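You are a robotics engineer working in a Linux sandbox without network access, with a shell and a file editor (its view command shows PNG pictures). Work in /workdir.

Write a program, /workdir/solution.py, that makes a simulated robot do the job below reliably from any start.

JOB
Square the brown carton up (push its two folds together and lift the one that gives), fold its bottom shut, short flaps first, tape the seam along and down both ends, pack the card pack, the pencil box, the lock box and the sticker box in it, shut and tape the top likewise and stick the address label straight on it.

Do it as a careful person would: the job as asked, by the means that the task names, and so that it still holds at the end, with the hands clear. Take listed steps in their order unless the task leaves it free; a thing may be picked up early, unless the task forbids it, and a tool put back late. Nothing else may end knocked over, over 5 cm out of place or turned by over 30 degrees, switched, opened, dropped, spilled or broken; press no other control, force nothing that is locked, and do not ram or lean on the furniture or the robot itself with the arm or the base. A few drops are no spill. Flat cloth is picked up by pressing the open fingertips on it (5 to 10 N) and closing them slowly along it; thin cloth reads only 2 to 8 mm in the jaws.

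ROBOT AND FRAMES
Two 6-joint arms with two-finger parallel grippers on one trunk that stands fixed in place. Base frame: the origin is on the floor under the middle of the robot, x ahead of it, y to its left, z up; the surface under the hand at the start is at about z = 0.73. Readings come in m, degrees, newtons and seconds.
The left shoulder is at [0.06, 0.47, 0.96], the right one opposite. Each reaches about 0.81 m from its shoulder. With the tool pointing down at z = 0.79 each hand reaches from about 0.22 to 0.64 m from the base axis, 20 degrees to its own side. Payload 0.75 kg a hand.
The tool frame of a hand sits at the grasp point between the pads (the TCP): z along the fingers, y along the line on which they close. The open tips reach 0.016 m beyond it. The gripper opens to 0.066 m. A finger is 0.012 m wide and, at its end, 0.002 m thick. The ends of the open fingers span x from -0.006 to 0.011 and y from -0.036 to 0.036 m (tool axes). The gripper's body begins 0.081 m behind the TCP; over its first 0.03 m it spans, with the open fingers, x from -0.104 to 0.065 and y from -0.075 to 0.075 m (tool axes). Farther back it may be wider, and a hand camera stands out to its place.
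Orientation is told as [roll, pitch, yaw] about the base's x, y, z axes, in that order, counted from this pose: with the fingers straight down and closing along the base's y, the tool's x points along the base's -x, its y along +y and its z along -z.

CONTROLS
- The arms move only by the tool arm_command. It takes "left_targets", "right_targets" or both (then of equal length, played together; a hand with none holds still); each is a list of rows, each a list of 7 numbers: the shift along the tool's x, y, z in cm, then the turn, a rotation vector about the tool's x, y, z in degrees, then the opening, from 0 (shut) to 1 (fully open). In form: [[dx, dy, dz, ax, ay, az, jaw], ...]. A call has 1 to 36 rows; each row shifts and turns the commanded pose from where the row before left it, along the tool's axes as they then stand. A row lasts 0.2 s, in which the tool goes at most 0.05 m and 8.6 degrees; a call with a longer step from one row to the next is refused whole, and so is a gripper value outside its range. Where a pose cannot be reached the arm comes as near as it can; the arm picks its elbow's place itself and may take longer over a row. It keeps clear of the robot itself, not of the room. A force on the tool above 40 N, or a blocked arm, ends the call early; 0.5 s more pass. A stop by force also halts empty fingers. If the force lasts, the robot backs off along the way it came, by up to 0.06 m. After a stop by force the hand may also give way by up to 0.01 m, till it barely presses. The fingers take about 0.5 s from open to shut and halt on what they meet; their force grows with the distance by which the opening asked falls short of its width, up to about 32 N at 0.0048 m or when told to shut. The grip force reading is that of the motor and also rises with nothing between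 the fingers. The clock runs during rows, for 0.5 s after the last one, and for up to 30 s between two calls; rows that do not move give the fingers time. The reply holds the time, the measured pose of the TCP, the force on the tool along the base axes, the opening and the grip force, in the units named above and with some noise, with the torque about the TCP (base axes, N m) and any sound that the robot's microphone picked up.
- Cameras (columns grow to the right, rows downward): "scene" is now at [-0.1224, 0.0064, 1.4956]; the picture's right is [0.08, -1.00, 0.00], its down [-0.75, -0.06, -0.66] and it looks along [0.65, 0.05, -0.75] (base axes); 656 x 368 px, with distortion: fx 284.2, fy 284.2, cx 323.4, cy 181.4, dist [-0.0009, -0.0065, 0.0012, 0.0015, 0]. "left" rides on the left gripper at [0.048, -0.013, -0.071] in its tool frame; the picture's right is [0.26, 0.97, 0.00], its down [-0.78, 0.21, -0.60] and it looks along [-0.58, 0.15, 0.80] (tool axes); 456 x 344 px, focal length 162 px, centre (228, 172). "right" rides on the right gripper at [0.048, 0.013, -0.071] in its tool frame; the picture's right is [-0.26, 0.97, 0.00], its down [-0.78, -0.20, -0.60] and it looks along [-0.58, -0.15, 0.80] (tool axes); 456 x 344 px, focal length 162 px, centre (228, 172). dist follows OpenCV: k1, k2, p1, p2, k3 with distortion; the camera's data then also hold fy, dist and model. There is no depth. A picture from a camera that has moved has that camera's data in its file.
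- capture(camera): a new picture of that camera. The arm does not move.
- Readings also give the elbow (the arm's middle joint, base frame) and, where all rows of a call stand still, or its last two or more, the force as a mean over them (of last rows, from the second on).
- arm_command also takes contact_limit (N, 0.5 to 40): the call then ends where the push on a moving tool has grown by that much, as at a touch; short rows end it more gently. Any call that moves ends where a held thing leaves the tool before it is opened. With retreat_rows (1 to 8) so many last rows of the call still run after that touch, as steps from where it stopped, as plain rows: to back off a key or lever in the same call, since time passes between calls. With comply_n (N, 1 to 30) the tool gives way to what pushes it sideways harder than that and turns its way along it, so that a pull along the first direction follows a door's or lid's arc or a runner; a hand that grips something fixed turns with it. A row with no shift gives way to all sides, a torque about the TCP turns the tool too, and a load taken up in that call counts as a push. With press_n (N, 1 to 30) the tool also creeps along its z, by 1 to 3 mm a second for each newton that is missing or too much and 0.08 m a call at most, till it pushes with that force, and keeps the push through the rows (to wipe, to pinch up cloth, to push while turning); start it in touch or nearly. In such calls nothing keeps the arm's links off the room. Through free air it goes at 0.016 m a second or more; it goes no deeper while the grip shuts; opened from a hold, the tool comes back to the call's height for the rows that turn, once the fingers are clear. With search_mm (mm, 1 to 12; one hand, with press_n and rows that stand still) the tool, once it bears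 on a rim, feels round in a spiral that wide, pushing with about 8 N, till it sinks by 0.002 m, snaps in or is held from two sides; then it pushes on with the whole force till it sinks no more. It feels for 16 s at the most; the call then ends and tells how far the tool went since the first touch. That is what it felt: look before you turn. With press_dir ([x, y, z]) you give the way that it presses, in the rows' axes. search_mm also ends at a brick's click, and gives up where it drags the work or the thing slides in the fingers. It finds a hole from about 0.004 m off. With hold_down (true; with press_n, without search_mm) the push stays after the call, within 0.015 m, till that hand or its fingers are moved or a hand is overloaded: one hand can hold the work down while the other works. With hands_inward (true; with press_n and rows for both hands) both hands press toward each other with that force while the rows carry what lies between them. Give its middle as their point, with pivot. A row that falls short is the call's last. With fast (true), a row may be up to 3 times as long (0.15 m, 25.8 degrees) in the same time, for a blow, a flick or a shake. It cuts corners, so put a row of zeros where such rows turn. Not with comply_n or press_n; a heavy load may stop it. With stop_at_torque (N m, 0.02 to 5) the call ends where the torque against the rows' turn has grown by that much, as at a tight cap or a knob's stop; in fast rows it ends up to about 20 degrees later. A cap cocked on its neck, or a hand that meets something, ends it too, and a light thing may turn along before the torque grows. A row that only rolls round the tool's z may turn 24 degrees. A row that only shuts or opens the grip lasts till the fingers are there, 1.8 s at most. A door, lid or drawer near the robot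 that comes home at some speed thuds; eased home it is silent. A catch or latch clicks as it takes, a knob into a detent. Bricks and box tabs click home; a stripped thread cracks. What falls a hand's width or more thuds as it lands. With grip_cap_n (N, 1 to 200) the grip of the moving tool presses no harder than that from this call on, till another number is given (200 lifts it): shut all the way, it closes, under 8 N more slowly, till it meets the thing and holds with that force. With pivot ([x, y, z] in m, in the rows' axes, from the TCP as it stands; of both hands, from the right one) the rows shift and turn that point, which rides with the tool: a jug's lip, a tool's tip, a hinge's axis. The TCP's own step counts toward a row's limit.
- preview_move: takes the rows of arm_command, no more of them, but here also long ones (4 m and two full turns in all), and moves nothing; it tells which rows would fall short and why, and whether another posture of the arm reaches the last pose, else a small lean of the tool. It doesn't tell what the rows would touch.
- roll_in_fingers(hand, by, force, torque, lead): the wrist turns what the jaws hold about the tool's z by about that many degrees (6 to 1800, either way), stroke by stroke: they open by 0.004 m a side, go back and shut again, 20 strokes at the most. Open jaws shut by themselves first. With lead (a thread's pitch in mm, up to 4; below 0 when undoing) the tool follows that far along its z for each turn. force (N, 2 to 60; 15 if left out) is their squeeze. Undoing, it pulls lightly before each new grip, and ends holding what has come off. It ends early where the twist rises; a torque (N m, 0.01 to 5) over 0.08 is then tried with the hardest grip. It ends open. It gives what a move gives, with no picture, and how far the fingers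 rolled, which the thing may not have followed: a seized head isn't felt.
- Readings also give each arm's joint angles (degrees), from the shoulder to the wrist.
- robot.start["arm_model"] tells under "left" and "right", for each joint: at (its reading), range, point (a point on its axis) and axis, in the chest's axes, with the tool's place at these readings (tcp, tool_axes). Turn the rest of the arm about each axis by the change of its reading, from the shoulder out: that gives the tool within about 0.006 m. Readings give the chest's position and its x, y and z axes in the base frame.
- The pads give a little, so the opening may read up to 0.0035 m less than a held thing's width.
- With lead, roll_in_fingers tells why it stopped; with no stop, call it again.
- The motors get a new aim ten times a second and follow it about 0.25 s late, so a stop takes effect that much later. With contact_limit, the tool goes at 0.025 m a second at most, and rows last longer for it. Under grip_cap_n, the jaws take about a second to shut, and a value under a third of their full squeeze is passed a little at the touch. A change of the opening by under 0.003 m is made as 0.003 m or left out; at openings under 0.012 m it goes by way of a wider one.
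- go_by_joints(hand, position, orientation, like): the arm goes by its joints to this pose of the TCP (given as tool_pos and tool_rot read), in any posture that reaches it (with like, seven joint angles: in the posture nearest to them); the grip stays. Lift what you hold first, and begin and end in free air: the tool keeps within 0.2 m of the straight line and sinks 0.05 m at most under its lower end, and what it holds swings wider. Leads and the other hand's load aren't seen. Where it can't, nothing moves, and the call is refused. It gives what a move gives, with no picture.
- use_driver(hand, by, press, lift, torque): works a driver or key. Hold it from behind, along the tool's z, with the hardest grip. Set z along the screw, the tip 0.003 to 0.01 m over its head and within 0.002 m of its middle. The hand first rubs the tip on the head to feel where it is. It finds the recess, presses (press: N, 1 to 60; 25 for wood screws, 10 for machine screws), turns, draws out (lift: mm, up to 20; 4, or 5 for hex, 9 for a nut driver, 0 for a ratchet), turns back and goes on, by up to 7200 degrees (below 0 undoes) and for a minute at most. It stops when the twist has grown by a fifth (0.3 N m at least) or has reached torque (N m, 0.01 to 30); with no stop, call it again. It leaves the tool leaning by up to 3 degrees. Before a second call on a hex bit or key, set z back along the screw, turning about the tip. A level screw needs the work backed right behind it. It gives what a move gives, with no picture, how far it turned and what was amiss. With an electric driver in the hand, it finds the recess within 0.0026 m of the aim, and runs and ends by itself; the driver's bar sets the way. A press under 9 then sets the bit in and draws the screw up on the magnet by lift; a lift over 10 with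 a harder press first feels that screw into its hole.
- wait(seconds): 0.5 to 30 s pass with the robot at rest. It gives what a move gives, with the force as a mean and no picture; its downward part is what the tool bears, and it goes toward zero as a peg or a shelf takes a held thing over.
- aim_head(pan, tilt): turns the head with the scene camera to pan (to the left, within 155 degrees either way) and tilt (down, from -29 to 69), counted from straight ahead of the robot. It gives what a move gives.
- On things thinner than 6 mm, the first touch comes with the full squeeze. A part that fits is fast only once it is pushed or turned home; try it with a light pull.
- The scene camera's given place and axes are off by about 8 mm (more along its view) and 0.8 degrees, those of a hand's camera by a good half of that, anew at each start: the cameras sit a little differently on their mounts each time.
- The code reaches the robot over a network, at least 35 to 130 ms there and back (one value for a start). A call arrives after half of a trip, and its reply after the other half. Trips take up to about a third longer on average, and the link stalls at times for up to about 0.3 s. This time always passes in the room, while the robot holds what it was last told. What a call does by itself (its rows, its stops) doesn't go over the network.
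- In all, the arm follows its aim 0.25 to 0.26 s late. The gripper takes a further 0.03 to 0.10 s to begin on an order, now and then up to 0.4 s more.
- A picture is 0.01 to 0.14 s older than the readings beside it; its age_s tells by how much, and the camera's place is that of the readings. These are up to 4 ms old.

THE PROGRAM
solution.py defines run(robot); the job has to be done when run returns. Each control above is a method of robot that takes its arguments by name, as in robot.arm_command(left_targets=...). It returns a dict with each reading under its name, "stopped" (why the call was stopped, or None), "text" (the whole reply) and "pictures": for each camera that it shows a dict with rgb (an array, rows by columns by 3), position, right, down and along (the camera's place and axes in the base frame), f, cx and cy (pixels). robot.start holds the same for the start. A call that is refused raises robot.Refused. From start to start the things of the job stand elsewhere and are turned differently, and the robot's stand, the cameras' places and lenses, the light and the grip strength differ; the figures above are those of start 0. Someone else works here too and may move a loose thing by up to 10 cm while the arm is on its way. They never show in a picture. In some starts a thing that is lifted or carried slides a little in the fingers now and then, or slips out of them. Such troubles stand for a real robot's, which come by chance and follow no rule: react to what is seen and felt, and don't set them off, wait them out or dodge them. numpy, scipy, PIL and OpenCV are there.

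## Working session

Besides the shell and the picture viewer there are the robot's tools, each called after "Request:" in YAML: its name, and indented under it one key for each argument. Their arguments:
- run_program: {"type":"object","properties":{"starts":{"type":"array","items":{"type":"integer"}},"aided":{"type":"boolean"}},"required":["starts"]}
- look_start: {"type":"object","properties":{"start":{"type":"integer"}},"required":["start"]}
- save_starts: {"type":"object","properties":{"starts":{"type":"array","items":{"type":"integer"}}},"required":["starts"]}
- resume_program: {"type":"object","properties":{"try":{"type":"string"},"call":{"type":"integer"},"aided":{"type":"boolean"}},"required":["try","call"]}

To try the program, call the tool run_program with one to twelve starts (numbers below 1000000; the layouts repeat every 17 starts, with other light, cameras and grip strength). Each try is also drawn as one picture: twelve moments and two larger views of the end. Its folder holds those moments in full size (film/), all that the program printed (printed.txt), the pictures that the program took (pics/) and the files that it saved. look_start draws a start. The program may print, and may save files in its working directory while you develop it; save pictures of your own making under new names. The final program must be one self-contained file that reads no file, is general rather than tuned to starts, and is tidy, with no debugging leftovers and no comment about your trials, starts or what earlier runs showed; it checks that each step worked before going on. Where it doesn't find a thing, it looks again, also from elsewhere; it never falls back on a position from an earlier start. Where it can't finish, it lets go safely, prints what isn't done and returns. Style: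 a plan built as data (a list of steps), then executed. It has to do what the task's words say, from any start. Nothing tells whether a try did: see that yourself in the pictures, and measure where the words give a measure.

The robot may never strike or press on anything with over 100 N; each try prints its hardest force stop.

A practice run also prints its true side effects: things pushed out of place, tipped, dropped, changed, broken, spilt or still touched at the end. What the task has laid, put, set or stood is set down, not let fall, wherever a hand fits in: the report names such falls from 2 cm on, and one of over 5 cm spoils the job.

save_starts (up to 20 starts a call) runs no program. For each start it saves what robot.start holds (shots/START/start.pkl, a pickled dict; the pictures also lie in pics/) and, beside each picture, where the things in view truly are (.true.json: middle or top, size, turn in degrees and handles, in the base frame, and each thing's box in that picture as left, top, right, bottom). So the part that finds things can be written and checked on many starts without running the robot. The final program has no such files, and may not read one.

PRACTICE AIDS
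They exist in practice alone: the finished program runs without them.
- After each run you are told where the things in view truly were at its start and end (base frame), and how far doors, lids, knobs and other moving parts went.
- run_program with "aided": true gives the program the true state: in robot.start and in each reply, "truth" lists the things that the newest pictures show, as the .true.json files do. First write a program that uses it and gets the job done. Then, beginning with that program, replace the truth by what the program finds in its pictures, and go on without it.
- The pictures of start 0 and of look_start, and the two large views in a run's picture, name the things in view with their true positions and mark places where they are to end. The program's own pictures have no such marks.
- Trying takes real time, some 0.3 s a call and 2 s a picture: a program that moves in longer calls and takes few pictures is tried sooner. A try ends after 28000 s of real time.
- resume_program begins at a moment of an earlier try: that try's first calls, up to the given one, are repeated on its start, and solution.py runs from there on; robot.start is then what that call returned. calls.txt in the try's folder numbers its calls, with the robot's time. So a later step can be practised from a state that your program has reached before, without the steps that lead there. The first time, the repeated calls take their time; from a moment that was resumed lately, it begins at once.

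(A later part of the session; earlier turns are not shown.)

Request:
run_program:
  starts: [155,157,158,159,160,161,162,163,164,170,173,190]
  aided: false

```text
start 155: the program ran to its end; ended at 885 s after 485 calls; force stops 0; side effects: none; picture: runs/150_start155/film.png
truly, at the start (base frame, m): brown carton middle [0.331, -0.217, 0.732], turned -84.0 degrees; card pack middle [0.332, 0.184, 0.742], turned 138.0 degrees; brown carton inside top [0.292, -0.221, 0.808], turned -84.0 degrees; pencil box middle [0.416, 0.005, 0.739], turned -109.0 degrees; lock box middle [0.464, 0.171, 0.746], turned -12.0 degrees; sticker box middle [0.318, 0.034, 0.744], turned 61.0 degrees; address label middle [0.545, 0.053, 0.806], turned -96.0 degrees; brown carton back top flap middle [0.43, -0.357, 0.741], turned to 0.0 degrees (shut 90.0, open 0.0); brown carton back wall middle [0.347, -0.366, 0.741], turned to 178.0 degrees (shut 90.0, open 0.0); brown carton front top flap middle [0.414, -0.208, 0.732], turned to 0.0 degrees (shut 90.0, open 0.0); brown carton left top flap middle [0.407, -0.179, 0.738], turned to 0.0 degrees (shut 90.0, open 0.0); brown carton back bottom flap middle [0.263, -0.375, 0.741], turned to 0.0 degrees (shut 90.0, open 0.0); brown carton left wall middle [0.328, -0.187, 0.738], turned to 2.0 degrees (shut 90.0, open 0.0); brown carton front bottom flap middle [0.248, -0.226, 0.732], turned to 0.0 degrees (shut 90.0, open 0.0); brown carton left bottom flap middle [0.248, -0.195, 0.738], turned to 0.0 degrees (shut 90.0, open 0.0); red tape gun middle [0.409, -0.562, 0.759], turned 36.0 degrees
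truly, at the end (base frame, m): brown carton middle [0.439, -0.051, 0.777], turned -41.0 degrees; address label middle [0.414, -0.089, 0.825], turned -130.0 degrees; brown carton back top flap middle [0.368, -0.143, 0.823], turned to 90.3 degrees (shut 90.0, open 0.0); brown carton right top flap middle [0.442, -0.158, 0.819], turned to 90.0 degrees (shut 90.0, open 0.0); brown carton back wall middle [0.343, -0.172, 0.777], turned to 92.6 degrees (shut 90.0, open 0.0); red tape gun middle [0.409, -0.561, 0.759], turned 37.0 degrees; brown carton right wall middle [0.472, -0.182, 0.777], turned to 87.4 degrees (shut 90.0, open 0.0); brown carton front top flap middle [0.414, -0.08, 0.823], turned to 90.3 degrees (shut 90.0, open 0.0); brown carton left top flap middle [0.34, -0.065, 0.819], turned to 90.0 degrees (shut 90.0, open 0.0); brown carton left wall middle [0.31, -0.042, 0.777], turned to 87.4 degrees (shut 90.0, open 0.0); carton leaflet middle [0.73, -0.377, 0.863], turned -95.0 degrees
truly, parts that move: brown carton back top flap turns from 90 (shut) to 0 (open) degrees: 0 at the start, -57.2 to 90.3 on the way, 90.3 at the end; brown carton back wall turns from 90 (shut) to 0 (open) degrees: 178 at the start, 45 to 178 on the way, 92.6 at the end; brown carton front top flap turns from 90 (shut) to 0 (open) degrees: 0 at the start, -59 to 90.3 on the way, 90.3 at the end; brown carton left top flap turns from 90 (shut) to 0 (open) degrees: 0 at the start, -3.9 to 111.7 on the way, 90 at the end; brown carton back bottom flap turns from 90 (shut) to 0 (open) degrees: 0 at the start, -12.5 to 90.3 on the way, 90 at the end; brown carton left wall turns from 90 (shut) to 0 (open) degrees: 2 at the start, 2 to 135 on the way, 87.4 at the end; brown carton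 front bottom flap turns from 90 (shut) to 0 (open) degrees: 0 at the start, -12.8 to 90.3 on the way, 90 at the end; brown carton left bottom flap turns from 90 (shut) to 0 (open) degrees: 0 at the start, -3 to 109.6 on the way, 89.7 at the end
The job is done.

start 157: the program ran to its end; ended at 907 s after 480 calls; force stops 0; side effects: none; picture: runs/150_start157/film.png
truly, at the start (base frame, m): brown carton middle [0.387, -0.125, 0.732], turned -90.0 degrees; card pack middle [0.268, 0.144, 0.742], turned -98.0 degrees; brown carton inside top [0.347, -0.125, 0.808], turned -90.0 degrees; pencil box middle [0.395, 0.068, 0.739], turned -7.0 degrees; lock box middle [0.321, 0.248, 0.746], turned 62.0 degrees; sticker box middle [0.466, 0.265, 0.744], turned -93.0 degrees; address label middle [0.53, 0.11, 0.806], turned -90.0 degrees; label feeder middle [0.583, 0.11, 0.767], turned -90.0 degrees; brown carton left bottom flap middle [0.307, -0.095, 0.738], turned to 0.0 degrees (shut 90.0, open 0.0); brown carton front bottom flap middle [0.303, -0.125, 0.732], turned to 0.0 degrees (shut 90.0, open 0.0); brown carton left wall middle [0.387, -0.095, 0.738], turned to 2.0 degrees (shut 90.0, open 0.0); brown carton back bottom flap middle [0.303, -0.275, 0.741], turned to 0.0 degrees (shut 90.0, open 0.0); brown carton back wall middle [0.387, -0.275, 0.741], turned to 178.0 degrees (shut 90.0, open 0.0); brown carton left top flap middle [0.467, -0.095, 0.738], turned to 0.0 degrees (shut 90.0, open 0.0); brown carton front top flap middle [0.471, -0.125, 0.732], turned to 0.0 degrees (shut 90.0, open 0.0); brown carton back top flap middle [0.471, -0.275, 0.741], turned to 0.0 degrees (shut 90.0, open 0.0)
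truly, at the end (base frame, m): brown carton middle [0.395, -0.044, 0.777], turned -35.0 degrees; address label middle [0.373, -0.081, 0.825], turned -125.0 degrees; brown carton back top flap middle [0.334, -0.142, 0.823], turned to 90.3 degrees (shut 90.0, open 0.0); brown carton right top flap middle [0.409, -0.149, 0.819], turned to 90.0 degrees (shut 90.0, open 0.0); brown carton back wall middle [0.313, -0.174, 0.777], turned to 92.6 degrees (shut 90.0, open 0.0); red tape gun middle [0.407, -0.524, 0.759], turned 12.0 degrees; brown carton right wall middle [0.442, -0.17, 0.777], turned to 87.4 degrees (shut 90.0, open 0.0); brown carton front top flap middle [0.373, -0.075, 0.823], turned to 90.3 degrees (shut 90.0, open 0.0); brown carton left top flap middle [0.298, -0.069, 0.819], turned to 90.0 degrees (shut 90.0, open 0.0); brown carton left wall middle [0.266, -0.048, 0.777], turned to 87.4 degrees (shut 90.0, open 0.0); label feeder middle [0.583, 0.11, 0.767], turned -90.0 degrees
truly, parts that move: brown carton left bottom flap turns from 90 (shut) to 0 (open) degrees: 0 at the start, -2.4 to 112 on the way, 89.7 at the end; brown carton front bottom flap turns from 90 (shut) to 0 (open) degrees: 0 at the start, -12.8 to 90.3 on the way, 90 at the end; brown carton left wall turns from 90 (shut) to 0 (open) degrees: 2 at the start, 2 to 135 on the way, 87.4 at the end; brown carton back bottom flap turns from 90 (shut) to 0 (open) degrees: 0 at the start, -12.9 to 90.3 on the way, 90 at the end; brown carton back wall turns from 90 (shut) to 0 (open) degrees: 178 at the start, 45 to 178 on the way, 92.6 at the end; brown carton left top flap turns from 90 (shut) to 0 (open) degrees: 0 at the start, -2.2 to 111 on the way, 90 at the end; brown carton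 front top flap turns from 90 (shut) to 0 (open) degrees: 0 at the start, -59.1 to 90.3 on the way, 90.3 at the end; brown carton back top flap turns from 90 (shut) to 0 (open) degrees: 0 at the start, -57.7 to 90.3 on the way, 90.3 at the end
The job is done.

start 158: the program ran to its end; ended at 973 s after 525 calls; force stops 0; side effects: none; picture: runs/150_start158/film.png
truly, at the start (base frame, m): card pack middle [0.358, 0.052, 0.742], turned -109.0 degrees; brown carton inside top [0.397, -0.175, 0.808], turned -90.0 degrees; pencil box middle [0.478, 0.019, 0.739], turned 134.0 degrees; lock box middle [0.33, 0.179, 0.746], turned 126.0 degrees; sticker box middle [0.502, 0.18, 0.744], turned 69.0 degrees; address label middle [0.58, 0.06, 0.806], turned -90.0 degrees; brown carton left bottom flap middle [0.357, -0.145, 0.738], turned to 0.0 degrees (shut 90.0, open 0.0); brown carton front bottom flap middle [0.353, -0.175, 0.732], turned to 0.0 degrees (shut 90.0, open 0.0); brown carton left wall middle [0.437, -0.145, 0.738], turned to 2.0 degrees (shut 90.0, open 0.0); brown carton back bottom flap middle [0.353, -0.325, 0.741], turned to 0.0 degrees (shut 90.0, open 0.0); label feeder middle [0.633, 0.06, 0.767], turned -90.0 degrees; brown carton back wall middle [0.437, -0.325, 0.741], turned to 178.0 degrees (shut 90.0, open 0.0); brown carton left top flap middle [0.517, -0.145, 0.738], turned to 0.0 degrees (shut 90.0, open 0.0); brown carton front top flap middle [0.521, -0.175, 0.732], turned to 0.0 degrees (shut 90.0, open 0.0); brown carton back top flap middle [0.521, -0.325, 0.741], turned to 0.0 degrees (shut 90.0, open 0.0)
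truly, at the end (base frame, m): brown carton middle [0.407, -0.034, 0.777], turned -32.0 degrees; address label middle [0.381, -0.072, 0.825], turned -122.0 degrees; brown carton back top flap middle [0.351, -0.135, 0.823], turned to 90.3 degrees (shut 90.0, open 0.0); brown carton back wall middle [0.331, -0.168, 0.777], turned to 92.6 degrees (shut 90.0, open 0.0); brown carton right top flap middle [0.426, -0.138, 0.819], turned to 90.0 degrees (shut 90.0, open 0.0); brown carton right wall middle [0.459, -0.157, 0.777], turned to 87.4 degrees (shut 90.0, open 0.0); brown carton front top flap middle [0.386, -0.066, 0.823], turned to 90.3 degrees (shut 90.0, open 0.0); red tape gun middle [0.458, -0.576, 0.759], turned 12.0 degrees; brown carton left top flap middle [0.311, -0.063, 0.819], turned to 90.0 degrees (shut 90.0, open 0.0); brown carton left wall middle [0.278, -0.044, 0.777], turned to 87.4 degrees (shut 90.0, open 0.0)
truly, parts that move: brown carton left bottom flap turns from 90 (shut) to 0 (open) degrees: 0 at the start, -2.3 to 111.9 on the way, 89.7 at the end; brown carton front bottom flap turns from 90 (shut) to 0 (open) degrees: 0 at the start, -12.8 to 90.3 on the way, 90 at the end; brown carton left wall turns from 90 (shut) to 0 (open) degrees: 2 at the start, 2 to 135 on the way, 87.4 at the end; brown carton back bottom flap turns from 90 (shut) to 0 (open) degrees: 0 at the start, -10.8 to 90.3 on the way, 90 at the end; brown carton back wall turns from 90 (shut) to 0 (open) degrees: 178 at the start, 45 to 178 on the way, 92.6 at the end; brown carton left top flap turns from 90 (shut) to 0 (open) degrees: 0 at the start, -3.9 to 111.3 on the way, 90 at the end; brown carton front top flap turns from 90 (shut) to 0 (open) degrees: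 0 at the start, -56.8 to 90.3 on the way, 90.3 at the end; brown carton back top flap turns from 90 (shut) to 0 (open) degrees: 0 at the start, -56 to 90.3 on the way, 90.3 at the end
The job is done.

start 159: the program ran to its end; ended at 1034 s after 554 calls; force stops 0; side effects: none; picture: runs/150_start159/film.png
truly, at the start (base frame, m): card pack middle [0.413, 0.239, 0.742], turned 15.0 degrees; brown carton inside top [0.474, -0.181, 0.808], turned -103.0 degrees; pencil box middle [0.509, 0.035, 0.739], turned -113.0 degrees; lock box middle [0.508, 0.134, 0.746], turned 0.0 degrees; sticker box middle [0.314, 0.01, 0.744], turned -122.0 degrees; address label middle [0.601, 0.111, 0.806], turned -60.0 degrees; brown carton front bottom flap middle [0.431, -0.17, 0.732], turned to 0.0 degrees (shut 90.0, open 0.0); brown carton left bottom flap middle [0.442, -0.142, 0.738], turned to 0.0 degrees (shut 90.0, open 0.0); brown carton back bottom flap middle [0.396, -0.316, 0.741], turned to 0.0 degrees (shut 90.0, open 0.0); brown carton left wall middle [0.519, -0.16, 0.738], turned to 2.0 degrees (shut 90.0, open 0.0); brown carton back wall middle [0.478, -0.336, 0.741], turned to 178.0 degrees (shut 90.0, open 0.0); brown carton left top flap middle [0.597, -0.179, 0.738], turned to 0.0 degrees (shut 90.0, open 0.0); brown carton front top flap middle [0.594, -0.209, 0.732], turned to 0.0 degrees (shut 90.0, open 0.0); brown carton back top flap middle [0.56, -0.355, 0.741], turned to 0.0 degrees (shut 90.0, open 0.0); label feeder middle [0.647, 0.138, 0.767], turned -60.0 degrees; carton leaflet middle [0.744, -0.262, 0.863], turned -97.0 degrees
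truly, at the end (base frame, m): brown carton middle [0.404, -0.028, 0.777], turned -33.0 degrees; address label middle [0.378, -0.072, 0.825], turned -123.0 degrees; brown carton back top flap middle [0.347, -0.128, 0.823], turned to 90.2 degrees (shut 90.0, open 0.0); brown carton back wall middle [0.326, -0.16, 0.777], turned to 92.6 degrees (shut 90.0, open 0.0); brown carton right top flap middle [0.422, -0.133, 0.819], turned to 90.0 degrees (shut 90.0, open 0.0); brown carton right wall middle [0.455, -0.152, 0.777], turned to 87.4 degrees (shut 90.0, open 0.0); brown carton front top flap middle [0.384, -0.06, 0.823], turned to 90.3 degrees (shut 90.0, open 0.0); brown carton left top flap middle [0.308, -0.055, 0.819], turned to 90.0 degrees (shut 90.0, open 0.0); red tape gun middle [0.491, -0.605, 0.759], turned 13.0 degrees; brown carton left wall middle [0.276, -0.036, 0.777], turned to 87.4 degrees (shut 90.0, open 0.0); label feeder middle [0.647, 0.138, 0.767], turned -60.0 degrees; carton leaflet middle [0.744, -0.262, 0.863], turned -97.0 degrees
truly, parts that move: brown carton front bottom flap turns from 90 (shut) to 0 (open) degrees: 0 at the start, -12.4 to 90.3 on the way, 90 at the end; brown carton left bottom flap turns from 90 (shut) to 0 (open) degrees: 0 at the start, -2.8 to 109.7 on the way, 89.7 at the end; brown carton back bottom flap turns from 90 (shut) to 0 (open) degrees: 0 at the start, -12 to 90.3 on the way, 90 at the end; brown carton left wall turns from 90 (shut) to 0 (open) degrees: 2 at the start, 2 to 135 on the way, 87.4 at the end; brown carton back wall turns from 90 (shut) to 0 (open) degrees: 178 at the start, 45 to 178 on the way, 92.6 at the end; brown carton left top flap turns from 90 (shut) to 0 (open) degrees: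 0 at the start, -1.2 to 111.1 on the way, 90 at the end; brown carton front top flap turns from 90 (shut) to 0 (open) degrees: 0 at the start, -63.5 to 90.4 on the way, 90.3 at the end; brown carton back top flap turns from 90 (shut) to 0 (open) degrees: 0 at the start, -57.1 to 90.3 on the way, 90.2 at the end
Trouble in the step 'make room': what the right hand carried has slipped out of its fingers
Trouble in the step 'square the carton up': the fingers have slipped off the folds
The job is done.

start 160: the program ran to its end; ended at 964 s after 520 calls; force stops 0; side effects: none; picture: runs/150_start160/film.png
truly, at the start (base frame, m): brown carton middle [0.437, -0.225, 0.732], turned -90.0 degrees; card pack middle [0.388, -0.025, 0.742], turned -67.0 degrees; brown carton inside top [0.397, -0.225, 0.808], turned -90.0 degrees; pencil box middle [0.51, -0.033, 0.739], turned 86.0 degrees; lock box middle [0.345, 0.16, 0.746], turned -77.0 degrees; sticker box middle [0.44, 0.176, 0.744], turned -127.0 degrees; address label middle [0.58, 0.01, 0.806], turned -90.0 degrees; brown carton back wall middle [0.437, -0.375, 0.741], turned to 178.0 degrees (shut 90.0, open 0.0); brown carton back bottom flap middle [0.353, -0.375, 0.741], turned to 0.0 degrees (shut 90.0, open 0.0); brown carton back top flap middle [0.521, -0.375, 0.741], turned to 0.0 degrees (shut 90.0, open 0.0); brown carton front bottom flap middle [0.353, -0.225, 0.732], turned to 0.0 degrees (shut 90.0, open 0.0); brown carton left wall middle [0.437, -0.195, 0.738], turned to 2.0 degrees (shut 90.0, open 0.0); brown carton left bottom flap middle [0.357, -0.195, 0.738], turned to 0.0 degrees (shut 90.0, open 0.0); brown carton front top flap middle [0.521, -0.225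, 0.732], turned to 0.0 degrees (shut 90.0, open 0.0); brown carton left top flap middle [0.517, -0.195, 0.738], turned to 0.0 degrees (shut 90.0, open 0.0); red tape gun middle [0.456, -0.626, 0.759], turned 10.0 degrees
truly, at the end (base frame, m): brown carton middle [0.401, -0.041, 0.777], turned -34.0 degrees; address label middle [0.378, -0.079, 0.825], turned -124.0 degrees; brown carton back top flap middle [0.342, -0.14, 0.823], turned to 90.3 degrees (shut 90.0, open 0.0); brown carton right top flap middle [0.417, -0.146, 0.819], turned to 90.0 degrees (shut 90.0, open 0.0); brown carton back wall middle [0.32, -0.171, 0.777], turned to 92.6 degrees (shut 90.0, open 0.0); brown carton right wall middle [0.449, -0.166, 0.777], turned to 87.4 degrees (shut 90.0, open 0.0); brown carton front top flap middle [0.38, -0.072, 0.823], turned to 90.3 degrees (shut 90.0, open 0.0); brown carton left top flap middle [0.305, -0.066, 0.819], turned to 90.0 degrees (shut 90.0, open 0.0); red tape gun middle [0.463, -0.626, 0.759], turned 11.0 degrees; brown carton left wall middle [0.272, -0.046, 0.777], turned to 87.4 degrees (shut 90.0, open 0.0)
truly, parts that move: brown carton back wall turns from 90 (shut) to 0 (open) degrees: 178 at the start, 45 to 178 on the way, 92.6 at the end; brown carton back bottom flap turns from 90 (shut) to 0 (open) degrees: 0 at the start, -12.5 to 90.3 on the way, 90 at the end; brown carton back top flap turns from 90 (shut) to 0 (open) degrees: 0 at the start, -57.3 to 90.3 on the way, 90.3 at the end; brown carton front bottom flap turns from 90 (shut) to 0 (open) degrees: 0 at the start, -13.6 to 90.3 on the way, 90 at the end; brown carton left wall turns from 90 (shut) to 0 (open) degrees: 2 at the start, 2 to 135 on the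 way, 87.4 at the end; brown carton left bottom flap turns from 90 (shut) to 0 (open) degrees: 0 at the start, -2.3 to 110 on the way, 89.7 at the end; brown carton front top flap turns from 90 (shut) to 0 (open) degrees: 0 at the start, -60.4 to 90.3 on the way, 90.3 at the end; brown carton left top flap turns from 90 (shut) to 0 (open) degrees: 0 at the start, -2.9 to 111.7 on the way, 90 at the end
The job is done.

start 161: the program ran to its end; ended at 888 s after 501 calls; force stops 0; side effects: none; picture: runs/150_start161/film.png
truly, at the start (base frame, m): brown carton middle [0.487, -0.125, 0.732], turned -90.0 degrees; card pack middle [0.426, 0.295, 0.742], turned -21.0 degrees; brown carton inside top [0.447, -0.125, 0.808], turned -90.0 degrees; pencil box middle [0.541, 0.098, 0.739], turned 105.0 degrees; lock box middle [0.379, 0.031, 0.746], turned -77.0 degrees; sticker box middle [0.402, 0.201, 0.744], turned -108.0 degrees; address label middle [0.63, 0.11, 0.806], turned -90.0 degrees; brown carton back bottom flap middle [0.403, -0.275, 0.741], turned to 0.0 degrees (shut 90.0, open 0.0); brown carton front bottom flap middle [0.403, -0.125, 0.732], turned to 0.0 degrees (shut 90.0, open 0.0); brown carton left bottom flap middle [0.407, -0.095, 0.738], turned to 0.0 degrees (shut 90.0, open 0.0); brown carton back wall middle [0.487, -0.275, 0.741], turned to 178.0 degrees (shut 90.0, open 0.0); brown carton left wall middle [0.487, -0.095, 0.738], turned to 2.0 degrees (shut 90.0, open 0.0); brown carton back top flap middle [0.571, -0.275, 0.741], turned to 0.0 degrees (shut 90.0, open 0.0); brown carton front top flap middle [0.571, -0.125, 0.732], turned to 0.0 degrees (shut 90.0, open 0.0); brown carton left top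 flap middle [0.567, -0.095, 0.738], turned to 0.0 degrees (shut 90.0, open 0.0); label feeder middle [0.683, 0.11, 0.767], turned -90.0 degrees
truly, at the end (base frame, m): brown carton middle [0.436, -0.026, 0.777], turned -36.0 degrees; address label middle [0.41, -0.063, 0.825], turned -126.0 degrees; brown carton back top flap middle [0.373, -0.123, 0.823], turned to 90.3 degrees (shut 90.0, open 0.0); brown carton back wall middle [0.351, -0.154, 0.777], turned to 92.6 degrees (shut 90.0, open 0.0); brown carton right top flap middle [0.448, -0.132, 0.819], turned to 90.0 degrees (shut 90.0, open 0.0); brown carton right wall middle [0.48, -0.153, 0.777], turned to 87.4 degrees (shut 90.0, open 0.0); red tape gun middle [0.508, -0.523, 0.759], turned 12.0 degrees; brown carton front top flap middle [0.414, -0.057, 0.823], turned to 90.3 degrees (shut 90.0, open 0.0); brown carton left top flap middle [0.339, -0.048, 0.819], turned to 90.0 degrees (shut 90.0, open 0.0); brown carton left wall middle [0.307, -0.027, 0.777], turned to 87.4 degrees (shut 90.0, open 0.0)
truly, parts that move: brown carton back bottom flap turns from 90 (shut) to 0 (open) degrees: 0 at the start, -12.2 to 90.3 on the way, 90 at the end; brown carton front bottom flap turns from 90 (shut) to 0 (open) degrees: 0 at the start, -12.4 to 90.3 on the way, 90 at the end; brown carton left bottom flap turns from 90 (shut) to 0 (open) degrees: 0 at the start, -0.6 to 111.7 on the way, 89.7 at the end; brown carton back wall turns from 90 (shut) to 0 (open) degrees: 178 at the start, 45 to 178 on the way, 92.6 at the end; brown carton left wall turns from 90 (shut) to 0 (open) degrees: 2 at the start, 2 to 135 on the way, 87.4 at the end; brown carton back top flap turns from 90 (shut) to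 0 (open) degrees: 0 at the start, -55.8 to 90.3 on the way, 90.3 at the end; brown carton front top flap turns from 90 (shut) to 0 (open) degrees: 0 at the start, -63.3 to 90.4 on the way, 90.3 at the end; brown carton left top flap turns from 90 (shut) to 0 (open) degrees: 0 at the start, -1.9 to 109.2 on the way, 90 at the end
Trouble in the step 'fold the top's long flaps': the long flaps are not shut
The job is done.

start 162: the program ran to its end; ended at 866 s after 484 calls; force stops 0; side effects: none; picture: runs/150_start162/film.png
truly, at the start (base frame, m): brown carton middle [0.41, -0.137, 0.732], turned -111.0 degrees; card pack middle [0.446, 0.098, 0.742], turned 72.0 degrees; brown carton inside top [0.373, -0.123, 0.808], turned -111.0 degrees; pencil box middle [0.336, 0.124, 0.739], turned 105.0 degrees; lock box middle [0.49, 0.228, 0.746], turned 178.0 degrees; sticker box middle [0.289, 0.297, 0.744], turned -57.0 degrees; address label middle [0.526, 0.091, 0.806], turned -101.0 degrees; brown carton left bottom flap middle [0.346, -0.081, 0.738], turned to 0.0 degrees (shut 90.0, open 0.0); brown carton front bottom flap middle [0.332, -0.107, 0.732], turned to 0.0 degrees (shut 90.0, open 0.0); brown carton left wall middle [0.421, -0.109, 0.738], turned to 2.0 degrees (shut 90.0, open 0.0); brown carton back bottom flap middle [0.279, -0.247, 0.741], turned to 0.0 degrees (shut 90.0, open 0.0); brown carton back wall middle [0.357, -0.277, 0.741], turned to 178.0 degrees (shut 90.0, open 0.0); brown carton left top flap middle [0.496, -0.137, 0.738], turned to 0.0 degrees (shut 90.0, open 0.0); brown carton front top flap middle [0.489, -0.167, 0.732], turned to 0.0 degrees (shut 90.0, open 0.0); brown carton back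 top flap middle [0.436, -0.307, 0.741], turned to 0.0 degrees (shut 90.0, open 0.0); label feeder middle [0.578, 0.081, 0.767], turned -101.0 degrees
truly, at the end (base frame, m): brown carton middle [0.414, -0.033, 0.777], turned -39.0 degrees; address label middle [0.388, -0.061, 0.826], turned -129.0 degrees; brown carton back top flap middle [0.346, -0.127, 0.823], turned to 90.2 degrees (shut 90.0, open 0.0); brown carton right top flap middle [0.421, -0.139, 0.819], turned to 90.0 degrees (shut 90.0, open 0.0); brown carton back wall middle [0.322, -0.157, 0.777], turned to 92.6 degrees (shut 90.0, open 0.0); brown carton right wall middle [0.451, -0.162, 0.777], turned to 87.4 degrees (shut 90.0, open 0.0); red tape gun middle [0.408, -0.574, 0.759], turned 23.0 degrees; brown carton front top flap middle [0.39, -0.063, 0.823], turned to 90.3 degrees (shut 90.0, open 0.0); brown carton left top flap middle [0.315, -0.051, 0.819], turned to 90.0 degrees (shut 90.0, open 0.0); brown carton left wall middle [0.285, -0.028, 0.777], turned to 87.4 degrees (shut 90.0, open 0.0); carton leaflet middle [0.726, -0.28, 0.863], turned -91.0 degrees; label feeder middle [0.578, 0.081, 0.767], turned -101.0 degrees
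truly, parts that move: brown carton left bottom flap turns from 90 (shut) to 0 (open) degrees: 0 at the start, -2.6 to 110.1 on the way, 89.7 at the end; brown carton front bottom flap turns from 90 (shut) to 0 (open) degrees: 0 at the start, -12.5 to 90.3 on the way, 90 at the end; brown carton left wall turns from 90 (shut) to 0 (open) degrees: 2 at the start, 2 to 135 on the way, 87.4 at the end; brown carton back bottom flap turns from 90 (shut) to 0 (open) degrees: 0 at the start, -13 to 90.3 on the way, 90 at the end; brown carton back wall turns from 90 (shut) to 0 (open) degrees: 178 at the start, 45 to 178 on the way, 92.6 at the end; brown carton left top flap turns from 90 (shut) to 0 (open) degrees: 0 at the start, -2 to 111.8 on the way, 90 at the end; brown carton front top flap turns from 90 (shut) to 0 (open) degrees: 0 at the start, -56 to 90.3 on the way, 90.3 at the end; brown carton back top flap turns from 90 (shut) to 0 (open) degrees: 0 at the start, -56.7 to 90.3 on the way, 90.2 at the end
The job is done.

start 163: the program ran to its end; ended at 956 s after 511 calls; force stops 0; side effects: none; picture: runs/150_start163/film.png
truly, at the start (base frame, m): card pack middle [0.396, 0.122, 0.742], turned 142.0 degrees; brown carton inside top [0.278, -0.132, 0.808], turned -70.0 degrees; pencil box middle [0.384, 0.336, 0.739], turned -3.0 degrees; lock box middle [0.345, 0.268, 0.746], turned 172.0 degrees; sticker box middle [0.587, 0.022, 0.744], turned 108.0 degrees; address label middle [0.533, 0.145, 0.806], turned -81.0 degrees; label feeder middle [0.585, 0.154, 0.767], turned -81.0 degrees; brown carton left wall middle [0.304, -0.09, 0.738], turned to 2.0 degrees (shut 90.0, open 0.0); brown carton left bottom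 flap middle [0.229, -0.118, 0.738], turned to 0.0 degrees (shut 90.0, open 0.0); brown carton front bottom flap middle [0.236, -0.147, 0.732], turned to 0.0 degrees (shut 90.0, open 0.0); brown carton back wall middle [0.366, -0.259, 0.741], turned to 178.0 degrees (shut 90.0, open 0.0); brown carton left top flap middle [0.379, -0.063, 0.738], turned to 0.0 degrees (shut 90.0, open 0.0); brown carton front top flap middle [0.393, -0.09, 0.732], turned to 0.0 degrees (shut 90.0, open 0.0); brown carton back bottom flap middle [0.288, -0.288, 0.741], turned to 0.0 degrees (shut 90.0, open 0.0); brown carton back top flap middle [0.445, -0.23, 0.741], turned to 0.0 degrees (shut 90.0, open 0.0)
truly, at the end (base frame, m): brown carton middle [0.407, -0.034, 0.777], turned -40.0 degrees; address label middle [0.383, -0.066, 0.826], turned -127.0 degrees; brown carton right top flap middle [0.413, -0.14, 0.819], turned to 90.0 degrees (shut 90.0, open 0.0); brown carton back top flap middle [0.339, -0.126, 0.823], turned to 90.2 degrees (shut 90.0, open 0.0); red tape gun middle [0.424, -0.508, 0.759], turned 3.0 degrees; brown carton back wall middle [0.314, -0.156, 0.777], turned to 92.6 degrees (shut 90.0, open 0.0); brown carton right wall middle [0.443, -0.163, 0.777], turned to 87.4 degrees (shut 90.0, open 0.0); brown carton front top flap middle [0.383, -0.063, 0.823], turned to 90.3 degrees (shut 90.0, open 0.0); brown carton left top flap middle [0.309, -0.049, 0.819], turned to 90.0 degrees (shut 90.0, open 0.0); label feeder middle [0.585, 0.154, 0.767], turned -81.0 degrees; brown carton left wall middle [0.279, -0.026, 0.777], turned to 87.4 degrees (shut 90.0, open 0.0); carton leaflet middle [0.748, -0.261, 0.863], turned -95.0 degrees
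truly, parts that move: brown carton left wall turns from 90 (shut) to 0 (open) degrees: 2 at the start, 2 to 135 on the way, 87.4 at the end; brown carton left bottom flap turns from 90 (shut) to 0 (open) degrees: 0 at the start, -3.2 to 107.3 on the way, 89.7 at the end; brown carton front bottom flap turns from 90 (shut) to 0 (open) degrees: 0 at the start, -12.9 to 90.3 on the way, 90 at the end; brown carton back wall turns from 90 (shut) to 0 (open) degrees: 178 at the start, 45 to 178 on the way, 92.6 at the end; brown carton left top flap turns from 90 (shut) to 0 (open) degrees: 0 at the start, -2.5 to 106.4 on the way, 90 at the end; brown carton front top flap turns from 90 (shut) to 0 (open) degrees: 0 at the start, -59.3 to 90.3 on the way, 90.3 at the end; brown carton back bottom flap turns from 90 (shut) to 0 (open) degrees: 0 at the start, -12.9 to 90.3 on the way, 90 at the end; brown carton back top flap turns from 90 (shut) to 0 (open) degrees: 0 at the start, -55.3 to 90.3 on the way, 90.2 at the end
The job is done.

start 164: the program ran to its end; ended at 884 s after 507 calls; force stops 0; side effects: none; picture: runs/150_start164/film.png
truly, at the start (base frame, m): brown carton middle [0.326, -0.064, 0.732], turned -88.0 degrees; card pack middle [0.43, 0.313, 0.742], turned 121.0 degrees; brown carton inside top [0.286, -0.066, 0.808], turned -88.0 degrees; pencil box middle [0.443, 0.17, 0.739], turned 156.0 degrees; lock box middle [0.32, 0.303, 0.746], turned -75.0 degrees; sticker box middle [0.286, 0.12, 0.744], turned -159.0 degrees; address label middle [0.551, 0.196, 0.806], turned -93.0 degrees; brown carton left wall middle [0.325, -0.034, 0.738], turned to 2.0 degrees (shut 90.0, open 0.0); brown carton left top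 flap middle [0.404, -0.031, 0.738], turned to 0.0 degrees (shut 90.0, open 0.0); brown carton front top flap middle [0.41, -0.061, 0.732], turned to 0.0 degrees (shut 90.0, open 0.0); brown carton left bottom flap middle [0.245, -0.037, 0.738], turned to 0.0 degrees (shut 90.0, open 0.0); brown carton front bottom flap middle [0.242, -0.068, 0.732], turned to 0.0 degrees (shut 90.0, open 0.0); brown carton back wall middle [0.332, -0.214, 0.741], turned to 178.0 degrees (shut 90.0, open 0.0); brown carton back top flap middle [0.415, -0.211, 0.741], turned to 0.0 degrees (shut 90.0, open 0.0); label feeder middle [0.604, 0.193, 0.767], turned -93.0 degrees; brown carton back bottom flap middle [0.248, -0.217, 0.741], turned to 0.0 degrees (shut 90.0, open 0.0)
truly, at the end (base frame, m): brown carton middle [0.414, -0.018, 0.777], turned -44.0 degrees; address label middle [0.383, -0.052, 0.825], turned -134.0 degrees; red tape gun middle [0.447, -0.382, 0.759], turned 10.0 degrees; brown carton right top flap middle [0.411, -0.125, 0.819], turned to 90.0 degrees (shut 90.0, open 0.0); brown carton back top flap middle [0.339, -0.106, 0.823], turned to 90.2 degrees (shut 90.0, open 0.0); brown carton back wall middle [0.312, -0.133, 0.777], turned to 92.6 degrees (shut 90.0, open 0.0); brown carton right wall middle [0.44, -0.15, 0.777], turned to 87.4 degrees (shut 90.0, open 0.0); brown carton front top flap middle [0.387, -0.046, 0.823], turned to 90.3 degrees (shut 90.0, open 0.0); brown carton left top flap middle [0.315, -0.027, 0.819], turned to 90.0 degrees (shut 90.0, open 0.0); label feeder middle [0.604, 0.193, 0.767], turned -93.0 degrees; brown carton left wall middle [0.286, -0.002, 0.777], turned to 87.4 degrees (shut 90.0, open 0.0)
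truly, parts that move: brown carton left wall turns from 90 (shut) to 0 (open) degrees: 2 at the start, 2 to 135 on the way, 87.4 at the end; brown carton left top flap turns from 90 (shut) to 0 (open) degrees: 0 at the start, -1.9 to 109.3 on the way, 90 at the end; brown carton front top flap turns from 90 (shut) to 0 (open) degrees: 0 at the start, -57.8 to 90.4 on the way, 90.3 at the end; brown carton left bottom flap turns from 90 (shut) to 0 (open) degrees: 0 at the start, -2.2 to 109.5 on the way, 89.7 at the end; brown carton front bottom flap turns from 90 (shut) to 0 (open) degrees: 0 at the start, -12.4 to 90.3 on the way, 90 at the end; brown carton back wall turns from 90 (shut) to 0 (open) degrees: 178 at the start, 45 to 178 on the way, 92.6 at the end; brown carton back top flap turns from 90 (shut) to 0 (open) degrees: 0 at the start, -55.2 to 90.3 on the way, 90.2 at the end; brown carton back bottom flap turns from 90 (shut) to 0 (open) degrees: 0 at the start, -11.8 to 90.3 on the way, 90 at the end
Trouble in the step 'pack the card pack': what the left hand carried has slipped out of its fingers
The job is done.

start 170: the program ran to its end; ended at 872 s after 475 calls; force stops 0; side effects: none; picture: runs/150_start170/film.png
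truly, at the start (base frame, m): brown carton middle [0.436, -0.027, 0.732], turned -134.0 degrees; card pack middle [0.397, 0.423, 0.742], turned -14.0 degrees; brown carton inside top [0.407, 0.0, 0.808], turned -134.0 degrees; pencil box middle [0.278, 0.277, 0.739], turned 106.0 degrees; lock box middle [0.389, 0.323, 0.746], turned -43.0 degrees; sticker box middle [0.323, 0.151, 0.744], turned -155.0 degrees; address label middle [0.429, 0.184, 0.806], turned -79.0 degrees; brown carton back bottom flap middle [0.272, -0.078, 0.741], turned to 0.0 degrees (shut 90.0, open 0.0); brown carton back wall middle [0.333, -0.136, 0.741], turned to 178.0 degrees (shut 90.0, open 0.0); brown carton front bottom flap middle [0.375, 0.031, 0.732], turned to 0.0 degrees (shut 90.0, open 0.0); brown carton left bottom flap middle [0.399, 0.05, 0.738], turned to 0.0 degrees (shut 90.0, open 0.0); label feeder middle [0.481, 0.194, 0.767], turned -79.0 degrees; brown carton left wall middle [0.457, -0.005, 0.738], turned to 2.0 degrees (shut 90.0, open 0.0); brown carton back top flap middle [0.393, -0.193, 0.741], turned to 0.0 degrees (shut 90.0, open 0.0); brown carton front top flap middle [0.497, -0.085, 0.732], turned to 0.0 degrees (shut 90.0, open 0.0); brown carton left top flap middle [0.515, -0.06, 0.738], turned to 0.0 degrees (shut 90.0, open 0.0)
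truly, at the end (base frame, m): brown carton middle [0.408, -0.014, 0.777], turned -34.0 degrees; address label middle [0.385, -0.051, 0.825], turned -123.0 degrees; red tape gun middle [0.435, -0.469, 0.759], turned 6.0 degrees; brown carton back top flap middle [0.349, -0.113, 0.823], turned to 90.3 degrees (shut 90.0, open 0.0); brown carton right top flap middle [0.424, -0.119, 0.819], turned to 90.0 degrees (shut 90.0, open 0.0); brown carton back wall middle [0.327, -0.145, 0.777], turned to 92.6 degrees (shut 90.0, open 0.0); label feeder middle [0.481, 0.194, 0.767], turned -79.0 degrees; brown carton right wall middle [0.456, -0.139, 0.777], turned to 87.4 degrees (shut 90.0, open 0.0); brown carton front top flap middle [0.386, -0.045, 0.823], turned to 90.3 degrees (shut 90.0, open 0.0); brown carton left top flap middle [0.311, -0.04, 0.819], turned to 90.0 degrees (shut 90.0, open 0.0); brown carton left wall middle [0.279, -0.02, 0.777], turned to 87.4 degrees (shut 90.0, open 0.0)
truly, parts that move: brown carton back bottom flap turns from 90 (shut) to 0 (open) degrees: 0 at the start, -9.7 to 90.3 on the way, 90 at the end; brown carton back wall turns from 90 (shut) to 0 (open) degrees: 178 at the start, 45 to 178 on the way, 92.6 at the end; brown carton front bottom flap turns from 90 (shut) to 0 (open) degrees: 0 at the start, -11.9 to 90.3 on the way, 90 at the end; brown carton left bottom flap turns from 90 (shut) to 0 (open) degrees: 0 at the start, -2.2 to 111.4 on the way, 89.7 at the end; brown carton left wall turns from 90 (shut) to 0 (open) degrees: 2 at the start, 2 to 135 on the way, 87.4 at the end; brown carton back top flap turns from 90 (shut) to 0 (open) degrees: 0 at the start, -56.8 to 90.3 on the way, 90.3 at the end; brown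 carton front top flap turns from 90 (shut) to 0 (open) degrees: 0 at the start, -62.8 to 90.3 on the way, 90.3 at the end; brown carton left top flap turns from 90 (shut) to 0 (open) degrees: 0 at the start, -3.4 to 110.2 on the way, 90 at the end
The job is done.

start 173: the program ran to its end; ended at 920 s after 490 calls; force stops 1, the hardest at 42 N; side effects: none; picture: runs/150_start173/film.png
truly, at the start (base frame, m): card pack middle [0.226, 0.067, 0.742], turned 90.0 degrees; brown carton inside top [0.321, -0.129, 0.808], turned -107.0 degrees; pencil box middle [0.23, 0.187, 0.739], turned -130.0 degrees; lock box middle [0.367, 0.175, 0.746], turned -114.0 degrees; sticker box middle [0.324, 0.07, 0.744], turned -90.0 degrees; address label middle [0.509, 0.091, 0.806], turned -72.0 degrees; brown carton back wall middle [0.314, -0.284, 0.741], turned to 178.0 degrees (shut 90.0, open 0.0); brown carton left wall middle [0.368, -0.112, 0.738], turned to 2.0 degrees (shut 90.0, open 0.0); brown carton left top flap middle [0.445, -0.136, 0.738], turned to 0.0 degrees (shut 90.0, open 0.0); brown carton back top flap middle [0.394, -0.309, 0.741], turned to 0.0 degrees (shut 90.0, open 0.0); brown carton front top flap middle [0.439, -0.166, 0.732], turned to 0.0 degrees (shut 90.0, open 0.0); brown carton left bottom flap middle [0.292, -0.088, 0.738], turned to 0.0 degrees (shut 90.0, open 0.0); brown carton back bottom flap middle [0.234, -0.259, 0.741], turned to 0.0 degrees (shut 90.0, open 0.0); brown carton front bottom flap middle [0.279, -0.116, 0.732], turned to 0.0 degrees (shut 90.0, open 0.0); carton leaflet middle [0.695, -0.272, 0.863], turned -94.0 degrees; label feeder middle [0.56, 0.107, 0.767], turned -72.0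 degrees
truly, at the end (base frame, m): brown carton middle [0.414, -0.053, 0.777], turned -45.0 degrees; address label middle [0.399, -0.085, 0.825], turned -132.0 degrees; brown carton right top flap middle [0.41, -0.159, 0.819], turned to 90.0 degrees (shut 90.0, open 0.0); brown carton back top flap middle [0.338, -0.139, 0.823], turned to 90.2 degrees (shut 90.0, open 0.0); brown carton back wall middle [0.311, -0.167, 0.777], turned to 92.6 degrees (shut 90.0, open 0.0); brown carton right wall middle [0.438, -0.185, 0.777], turned to 87.4 degrees (shut 90.0, open 0.0); brown carton front top flap middle [0.387, -0.08, 0.823], turned to 90.3 degrees (shut 90.0, open 0.0); brown carton left top flap middle [0.315, -0.06, 0.819], turned to 90.0 degrees (shut 90.0, open 0.0); red tape gun middle [0.452, -0.594, 0.759], turned -5.0 degrees; brown carton left wall middle [0.287, -0.035, 0.777], turned to 87.4 degrees (shut 90.0, open 0.0); carton leaflet middle [0.695, -0.272, 0.863], turned -94.0 degrees; label feeder middle [0.56, 0.107, 0.767], turned -72.0 degrees
truly, parts that move: brown carton back wall turns from 90 (shut) to 0 (open) degrees: 178 at the start, 45 to 178 on the way, 92.6 at the end; brown carton left wall turns from 90 (shut) to 0 (open) degrees: 2 at the start, 2 to 135 on the way, 87.4 at the end; brown carton left top flap turns from 90 (shut) to 0 (open) degrees: 0 at the start, -1 to 112.2 on the way, 90 at the end; brown carton back top flap turns from 90 (shut) to 0 (open) degrees: 0 at the start, -55.6 to 90.3 on the way, 90.2 at the end; brown carton front top flap turns from 90 (shut) to 0 (open) degrees: 0 at the start, -60.2 to 90.3 on the way, 90.3 at the end; brown carton left bottom flap turns from 90 (shut) to 0 (open) degrees: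 0 at the start, -2.3 to 112.4 on the way, 89.7 at the end; brown carton back bottom flap turns from 90 (shut) to 0 (open) degrees: 0 at the start, -12 to 90.3 on the way, 90 at the end; brown carton front bottom flap turns from 90 (shut) to 0 (open) degrees: 0 at the start, -11.8 to 90.3 on the way, 90 at the end
The job is done.

start 190: the program ran to its end; ended at 932 s after 503 calls; force stops 1, the hardest at 40 N; side effects: none; picture: runs/150_start190/film.png
truly, at the start (base frame, m): card pack middle [0.226, 0.067, 0.742], turned 90.0 degrees; brown carton inside top [0.322, -0.129, 0.808], turned -107.0 degrees; pencil box middle [0.23, 0.187, 0.739], turned -130.0 degrees; lock box middle [0.367, 0.175, 0.746], turned -114.0 degrees; sticker box middle [0.324, 0.07, 0.744], turned -90.0 degrees; address label middle [0.509, 0.091, 0.806], turned -72.0 degrees; brown carton left wall middle [0.368, -0.112, 0.738], turned to 2.0 degrees (shut 90.0, open 0.0); brown carton left top flap middle [0.445, -0.136, 0.738], turned to 0.0 degrees (shut 90.0, open 0.0); brown carton front top flap middle [0.439, -0.166, 0.732], turned to 0.0 degrees (shut 90.0, open 0.0); brown carton left bottom flap middle [0.292, -0.088, 0.738], turned to 0.0 degrees (shut 90.0, open 0.0); brown carton front bottom flap middle [0.279, -0.116, 0.732], turned to 0.0 degrees (shut 90.0, open 0.0); brown carton back wall middle [0.315, -0.284, 0.741], turned to 178.0 degrees (shut 90.0, open 0.0); brown carton back top flap middle [0.395, -0.309, 0.741], turned to 0.0 degrees (shut 90.0, open 0.0); brown carton back bottom flap middle [0.235, -0.259, 0.741], turned to 0.0 degrees (shut 90.0, open 0.0); carton leaflet middle [0.696, -0.272, 0.863], turned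 -94.0 degrees; label feeder middle [0.56, 0.107, 0.767], turned -72.0 degrees
truly, at the end (base frame, m): brown carton middle [0.411, -0.054, 0.777], turned -45.0 degrees; address label middle [0.384, -0.088, 0.825], turned -136.0 degrees; brown carton right top flap middle [0.406, -0.16, 0.819], turned to 90.0 degrees (shut 90.0, open 0.0); brown carton back top flap middle [0.334, -0.139, 0.823], turned to 90.2 degrees (shut 90.0, open 0.0); brown carton right wall middle [0.434, -0.186, 0.777], turned to 87.4 degrees (shut 90.0, open 0.0); brown carton back wall middle [0.307, -0.166, 0.777], turned to 92.6 degrees (shut 90.0, open 0.0); brown carton front top flap middle [0.384, -0.08, 0.823], turned to 90.3 degrees (shut 90.0, open 0.0); brown carton left top flap middle [0.312, -0.06, 0.819], turned to 90.0 degrees (shut 90.0, open 0.0); red tape gun middle [0.447, -0.597, 0.759], turned -5.0 degrees; brown carton left wall middle [0.284, -0.034, 0.777], turned to 87.4 degrees (shut 90.0, open 0.0); carton leaflet middle [0.696, -0.272, 0.863], turned -94.0 degrees; label feeder middle [0.56, 0.107, 0.767], turned -72.0 degrees
truly, parts that move: brown carton left wall turns from 90 (shut) to 0 (open) degrees: 2 at the start, 2 to 135 on the way, 87.4 at the end; brown carton left top flap turns from 90 (shut) to 0 (open) degrees: 0 at the start, -1.9 to 110.3 on the way, 90 at the end; brown carton front top flap turns from 90 (shut) to 0 (open) degrees: 0 at the start, -60.9 to 90.3 on the way, 90.3 at the end; brown carton left bottom flap turns from 90 (shut) to 0 (open) degrees: 0 at the start, -2.4 to 109.9 on the way, 89.7 at the end; brown carton front bottom flap turns from 90 (shut) to 0 (open) degrees: 0 at the start, -11.7 to 90.3 on the way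, 90 at the end; brown carton back wall turns from 90 (shut) to 0 (open) degrees: 178 at the start, 45 to 178 on the way, 92.6 at the end; brown carton back top flap turns from 90 (shut) to 0 (open) degrees: 0 at the start, -57.9 to 90.3 on the way, 90.2 at the end; brown carton back bottom flap turns from 90 (shut) to 0 (open) degrees: 0 at the start, -11.8 to 90.3 on the way, 90 at the end
The job is done.
```

```bash
cd /workdir && cmp solution.py dev/cand_150.py && echo same && cp solution.py dev/final_150.py && cat dev/ends.py dev/far.py && python3 dev/ends.py '150_*' && cp v/a.png v/ends150.png && python3 dev/far.py '150_*' && cp v/a.png v/far150.png; ls runs/150_start155 runs/150_start155/film; ls runs/150_start155/pics | wc -l
```

```text
same
import sys,glob,cv2,numpy as np
runs=sorted(glob.glob('runs/'+sys.argv[1]),key=lambda r:int(r.split('start')[1]))
tiles=[]
for r in runs:
    f=sorted(glob.glob(r+'/film/*.png'))[-1]
    im=cv2.imread(f); h,w=im.shape[:2]
    c=im[int(h*.40):int(h*.70),int(w*.38):int(w*.62)]
    c=cv2.resize(c,(400,int(400*c.shape[0]/c.shape[1])),interpolation=cv2.INTER_CUBIC)
    cv2.putText(c,r.split('/')[1],(4,16),0,.55,(0,255,255),1)
    tiles.append(c)
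while len(tiles)%4: tiles.append(tiles[0]*0)
cv2.imwrite('v/a.png',np.vstack([np.hstack(tiles[i:i+4]) for i in range(0,len(tiles),4)]))
print(im.shape)
import sys,glob,cv2,numpy as np,re
runs=sorted(glob.glob('runs/'+sys.argv[1]),key=lambda r:int(r.split('start')[1]))
tiles=[]
for r in runs:
    fs=sorted(glob.glob(r+'/pics/*.png'))
    num=lambda f:int(f.split('/')[-1].split('_')[0]); cam=lambda f:f.split('_')[-1][:-4]
    # a tape check: scene,left,right in a row, coming after a lone right picture taken over the gun's place
    hits=[fs[i+3] for i in range(1,len(fs)-3) if [cam(f) for f in fs[i:i+4]]==['right','scene','left','right'] and num(fs[i])-num(fs[i-1])>20]
    print(r,[h.split('/')[-1] for h in hits])
    for h in hits[:2]:
        c=cv2.imread(h)[10:230,90:370]
        c=np.clip((c/255.)**0.7*255,0,255).astype('uint8')
        c=cv2.resize(c,(266,209))
        cv2.putText(c,r.split('start')[1]+' '+h.split('/')[-1][:3],(4,16),0,.55,(0,255,255),1)
        tiles.append(c)
while len(tiles)%6: tiles.append(tiles[0]*0)
cv2.imwrite('v/a.png',np.vstack([np.hstack(tiles[i:i+6]) for i in range(0,len(tiles),6)]))
(400, 640, 3)
runs/150_start155 ['246_right.png', '484_right.png']
runs/150_start157 ['239_right.png', '477_right.png']
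runs/150_start158 ['288_right.png', '527_right.png']
runs/150_start159 ['294_right.png', '552_right.png']
runs/150_start160 ['262_right.png', '524_right.png']
runs/150_start161 ['229_right.png', '497_right.png']
runs/150_start162 ['245_right.png', '483_right.png']
runs/150_start163 ['264_right.png', '509_right.png']
runs/150_start164 ['225_right.png', '503_right.png']
runs/150_start170 ['222_right.png', '470_right.png']
runs/150_start173 ['256_right.png', '490_right.png']
runs/150_start190 ['266_right.png', '503_right.png']
runs/150_start155:
calls.txt
film
film.png
pics
printed.txt
solution.py

runs/150_start155/film:
00_0s.png
01_77s.png
02_183s.png
03_313s.png
04_412s.png
05_473s.png
06_556s.png
07_665s.png
08_740s.png
09_752s.png
10_842s.png
11_885s.png
242
```

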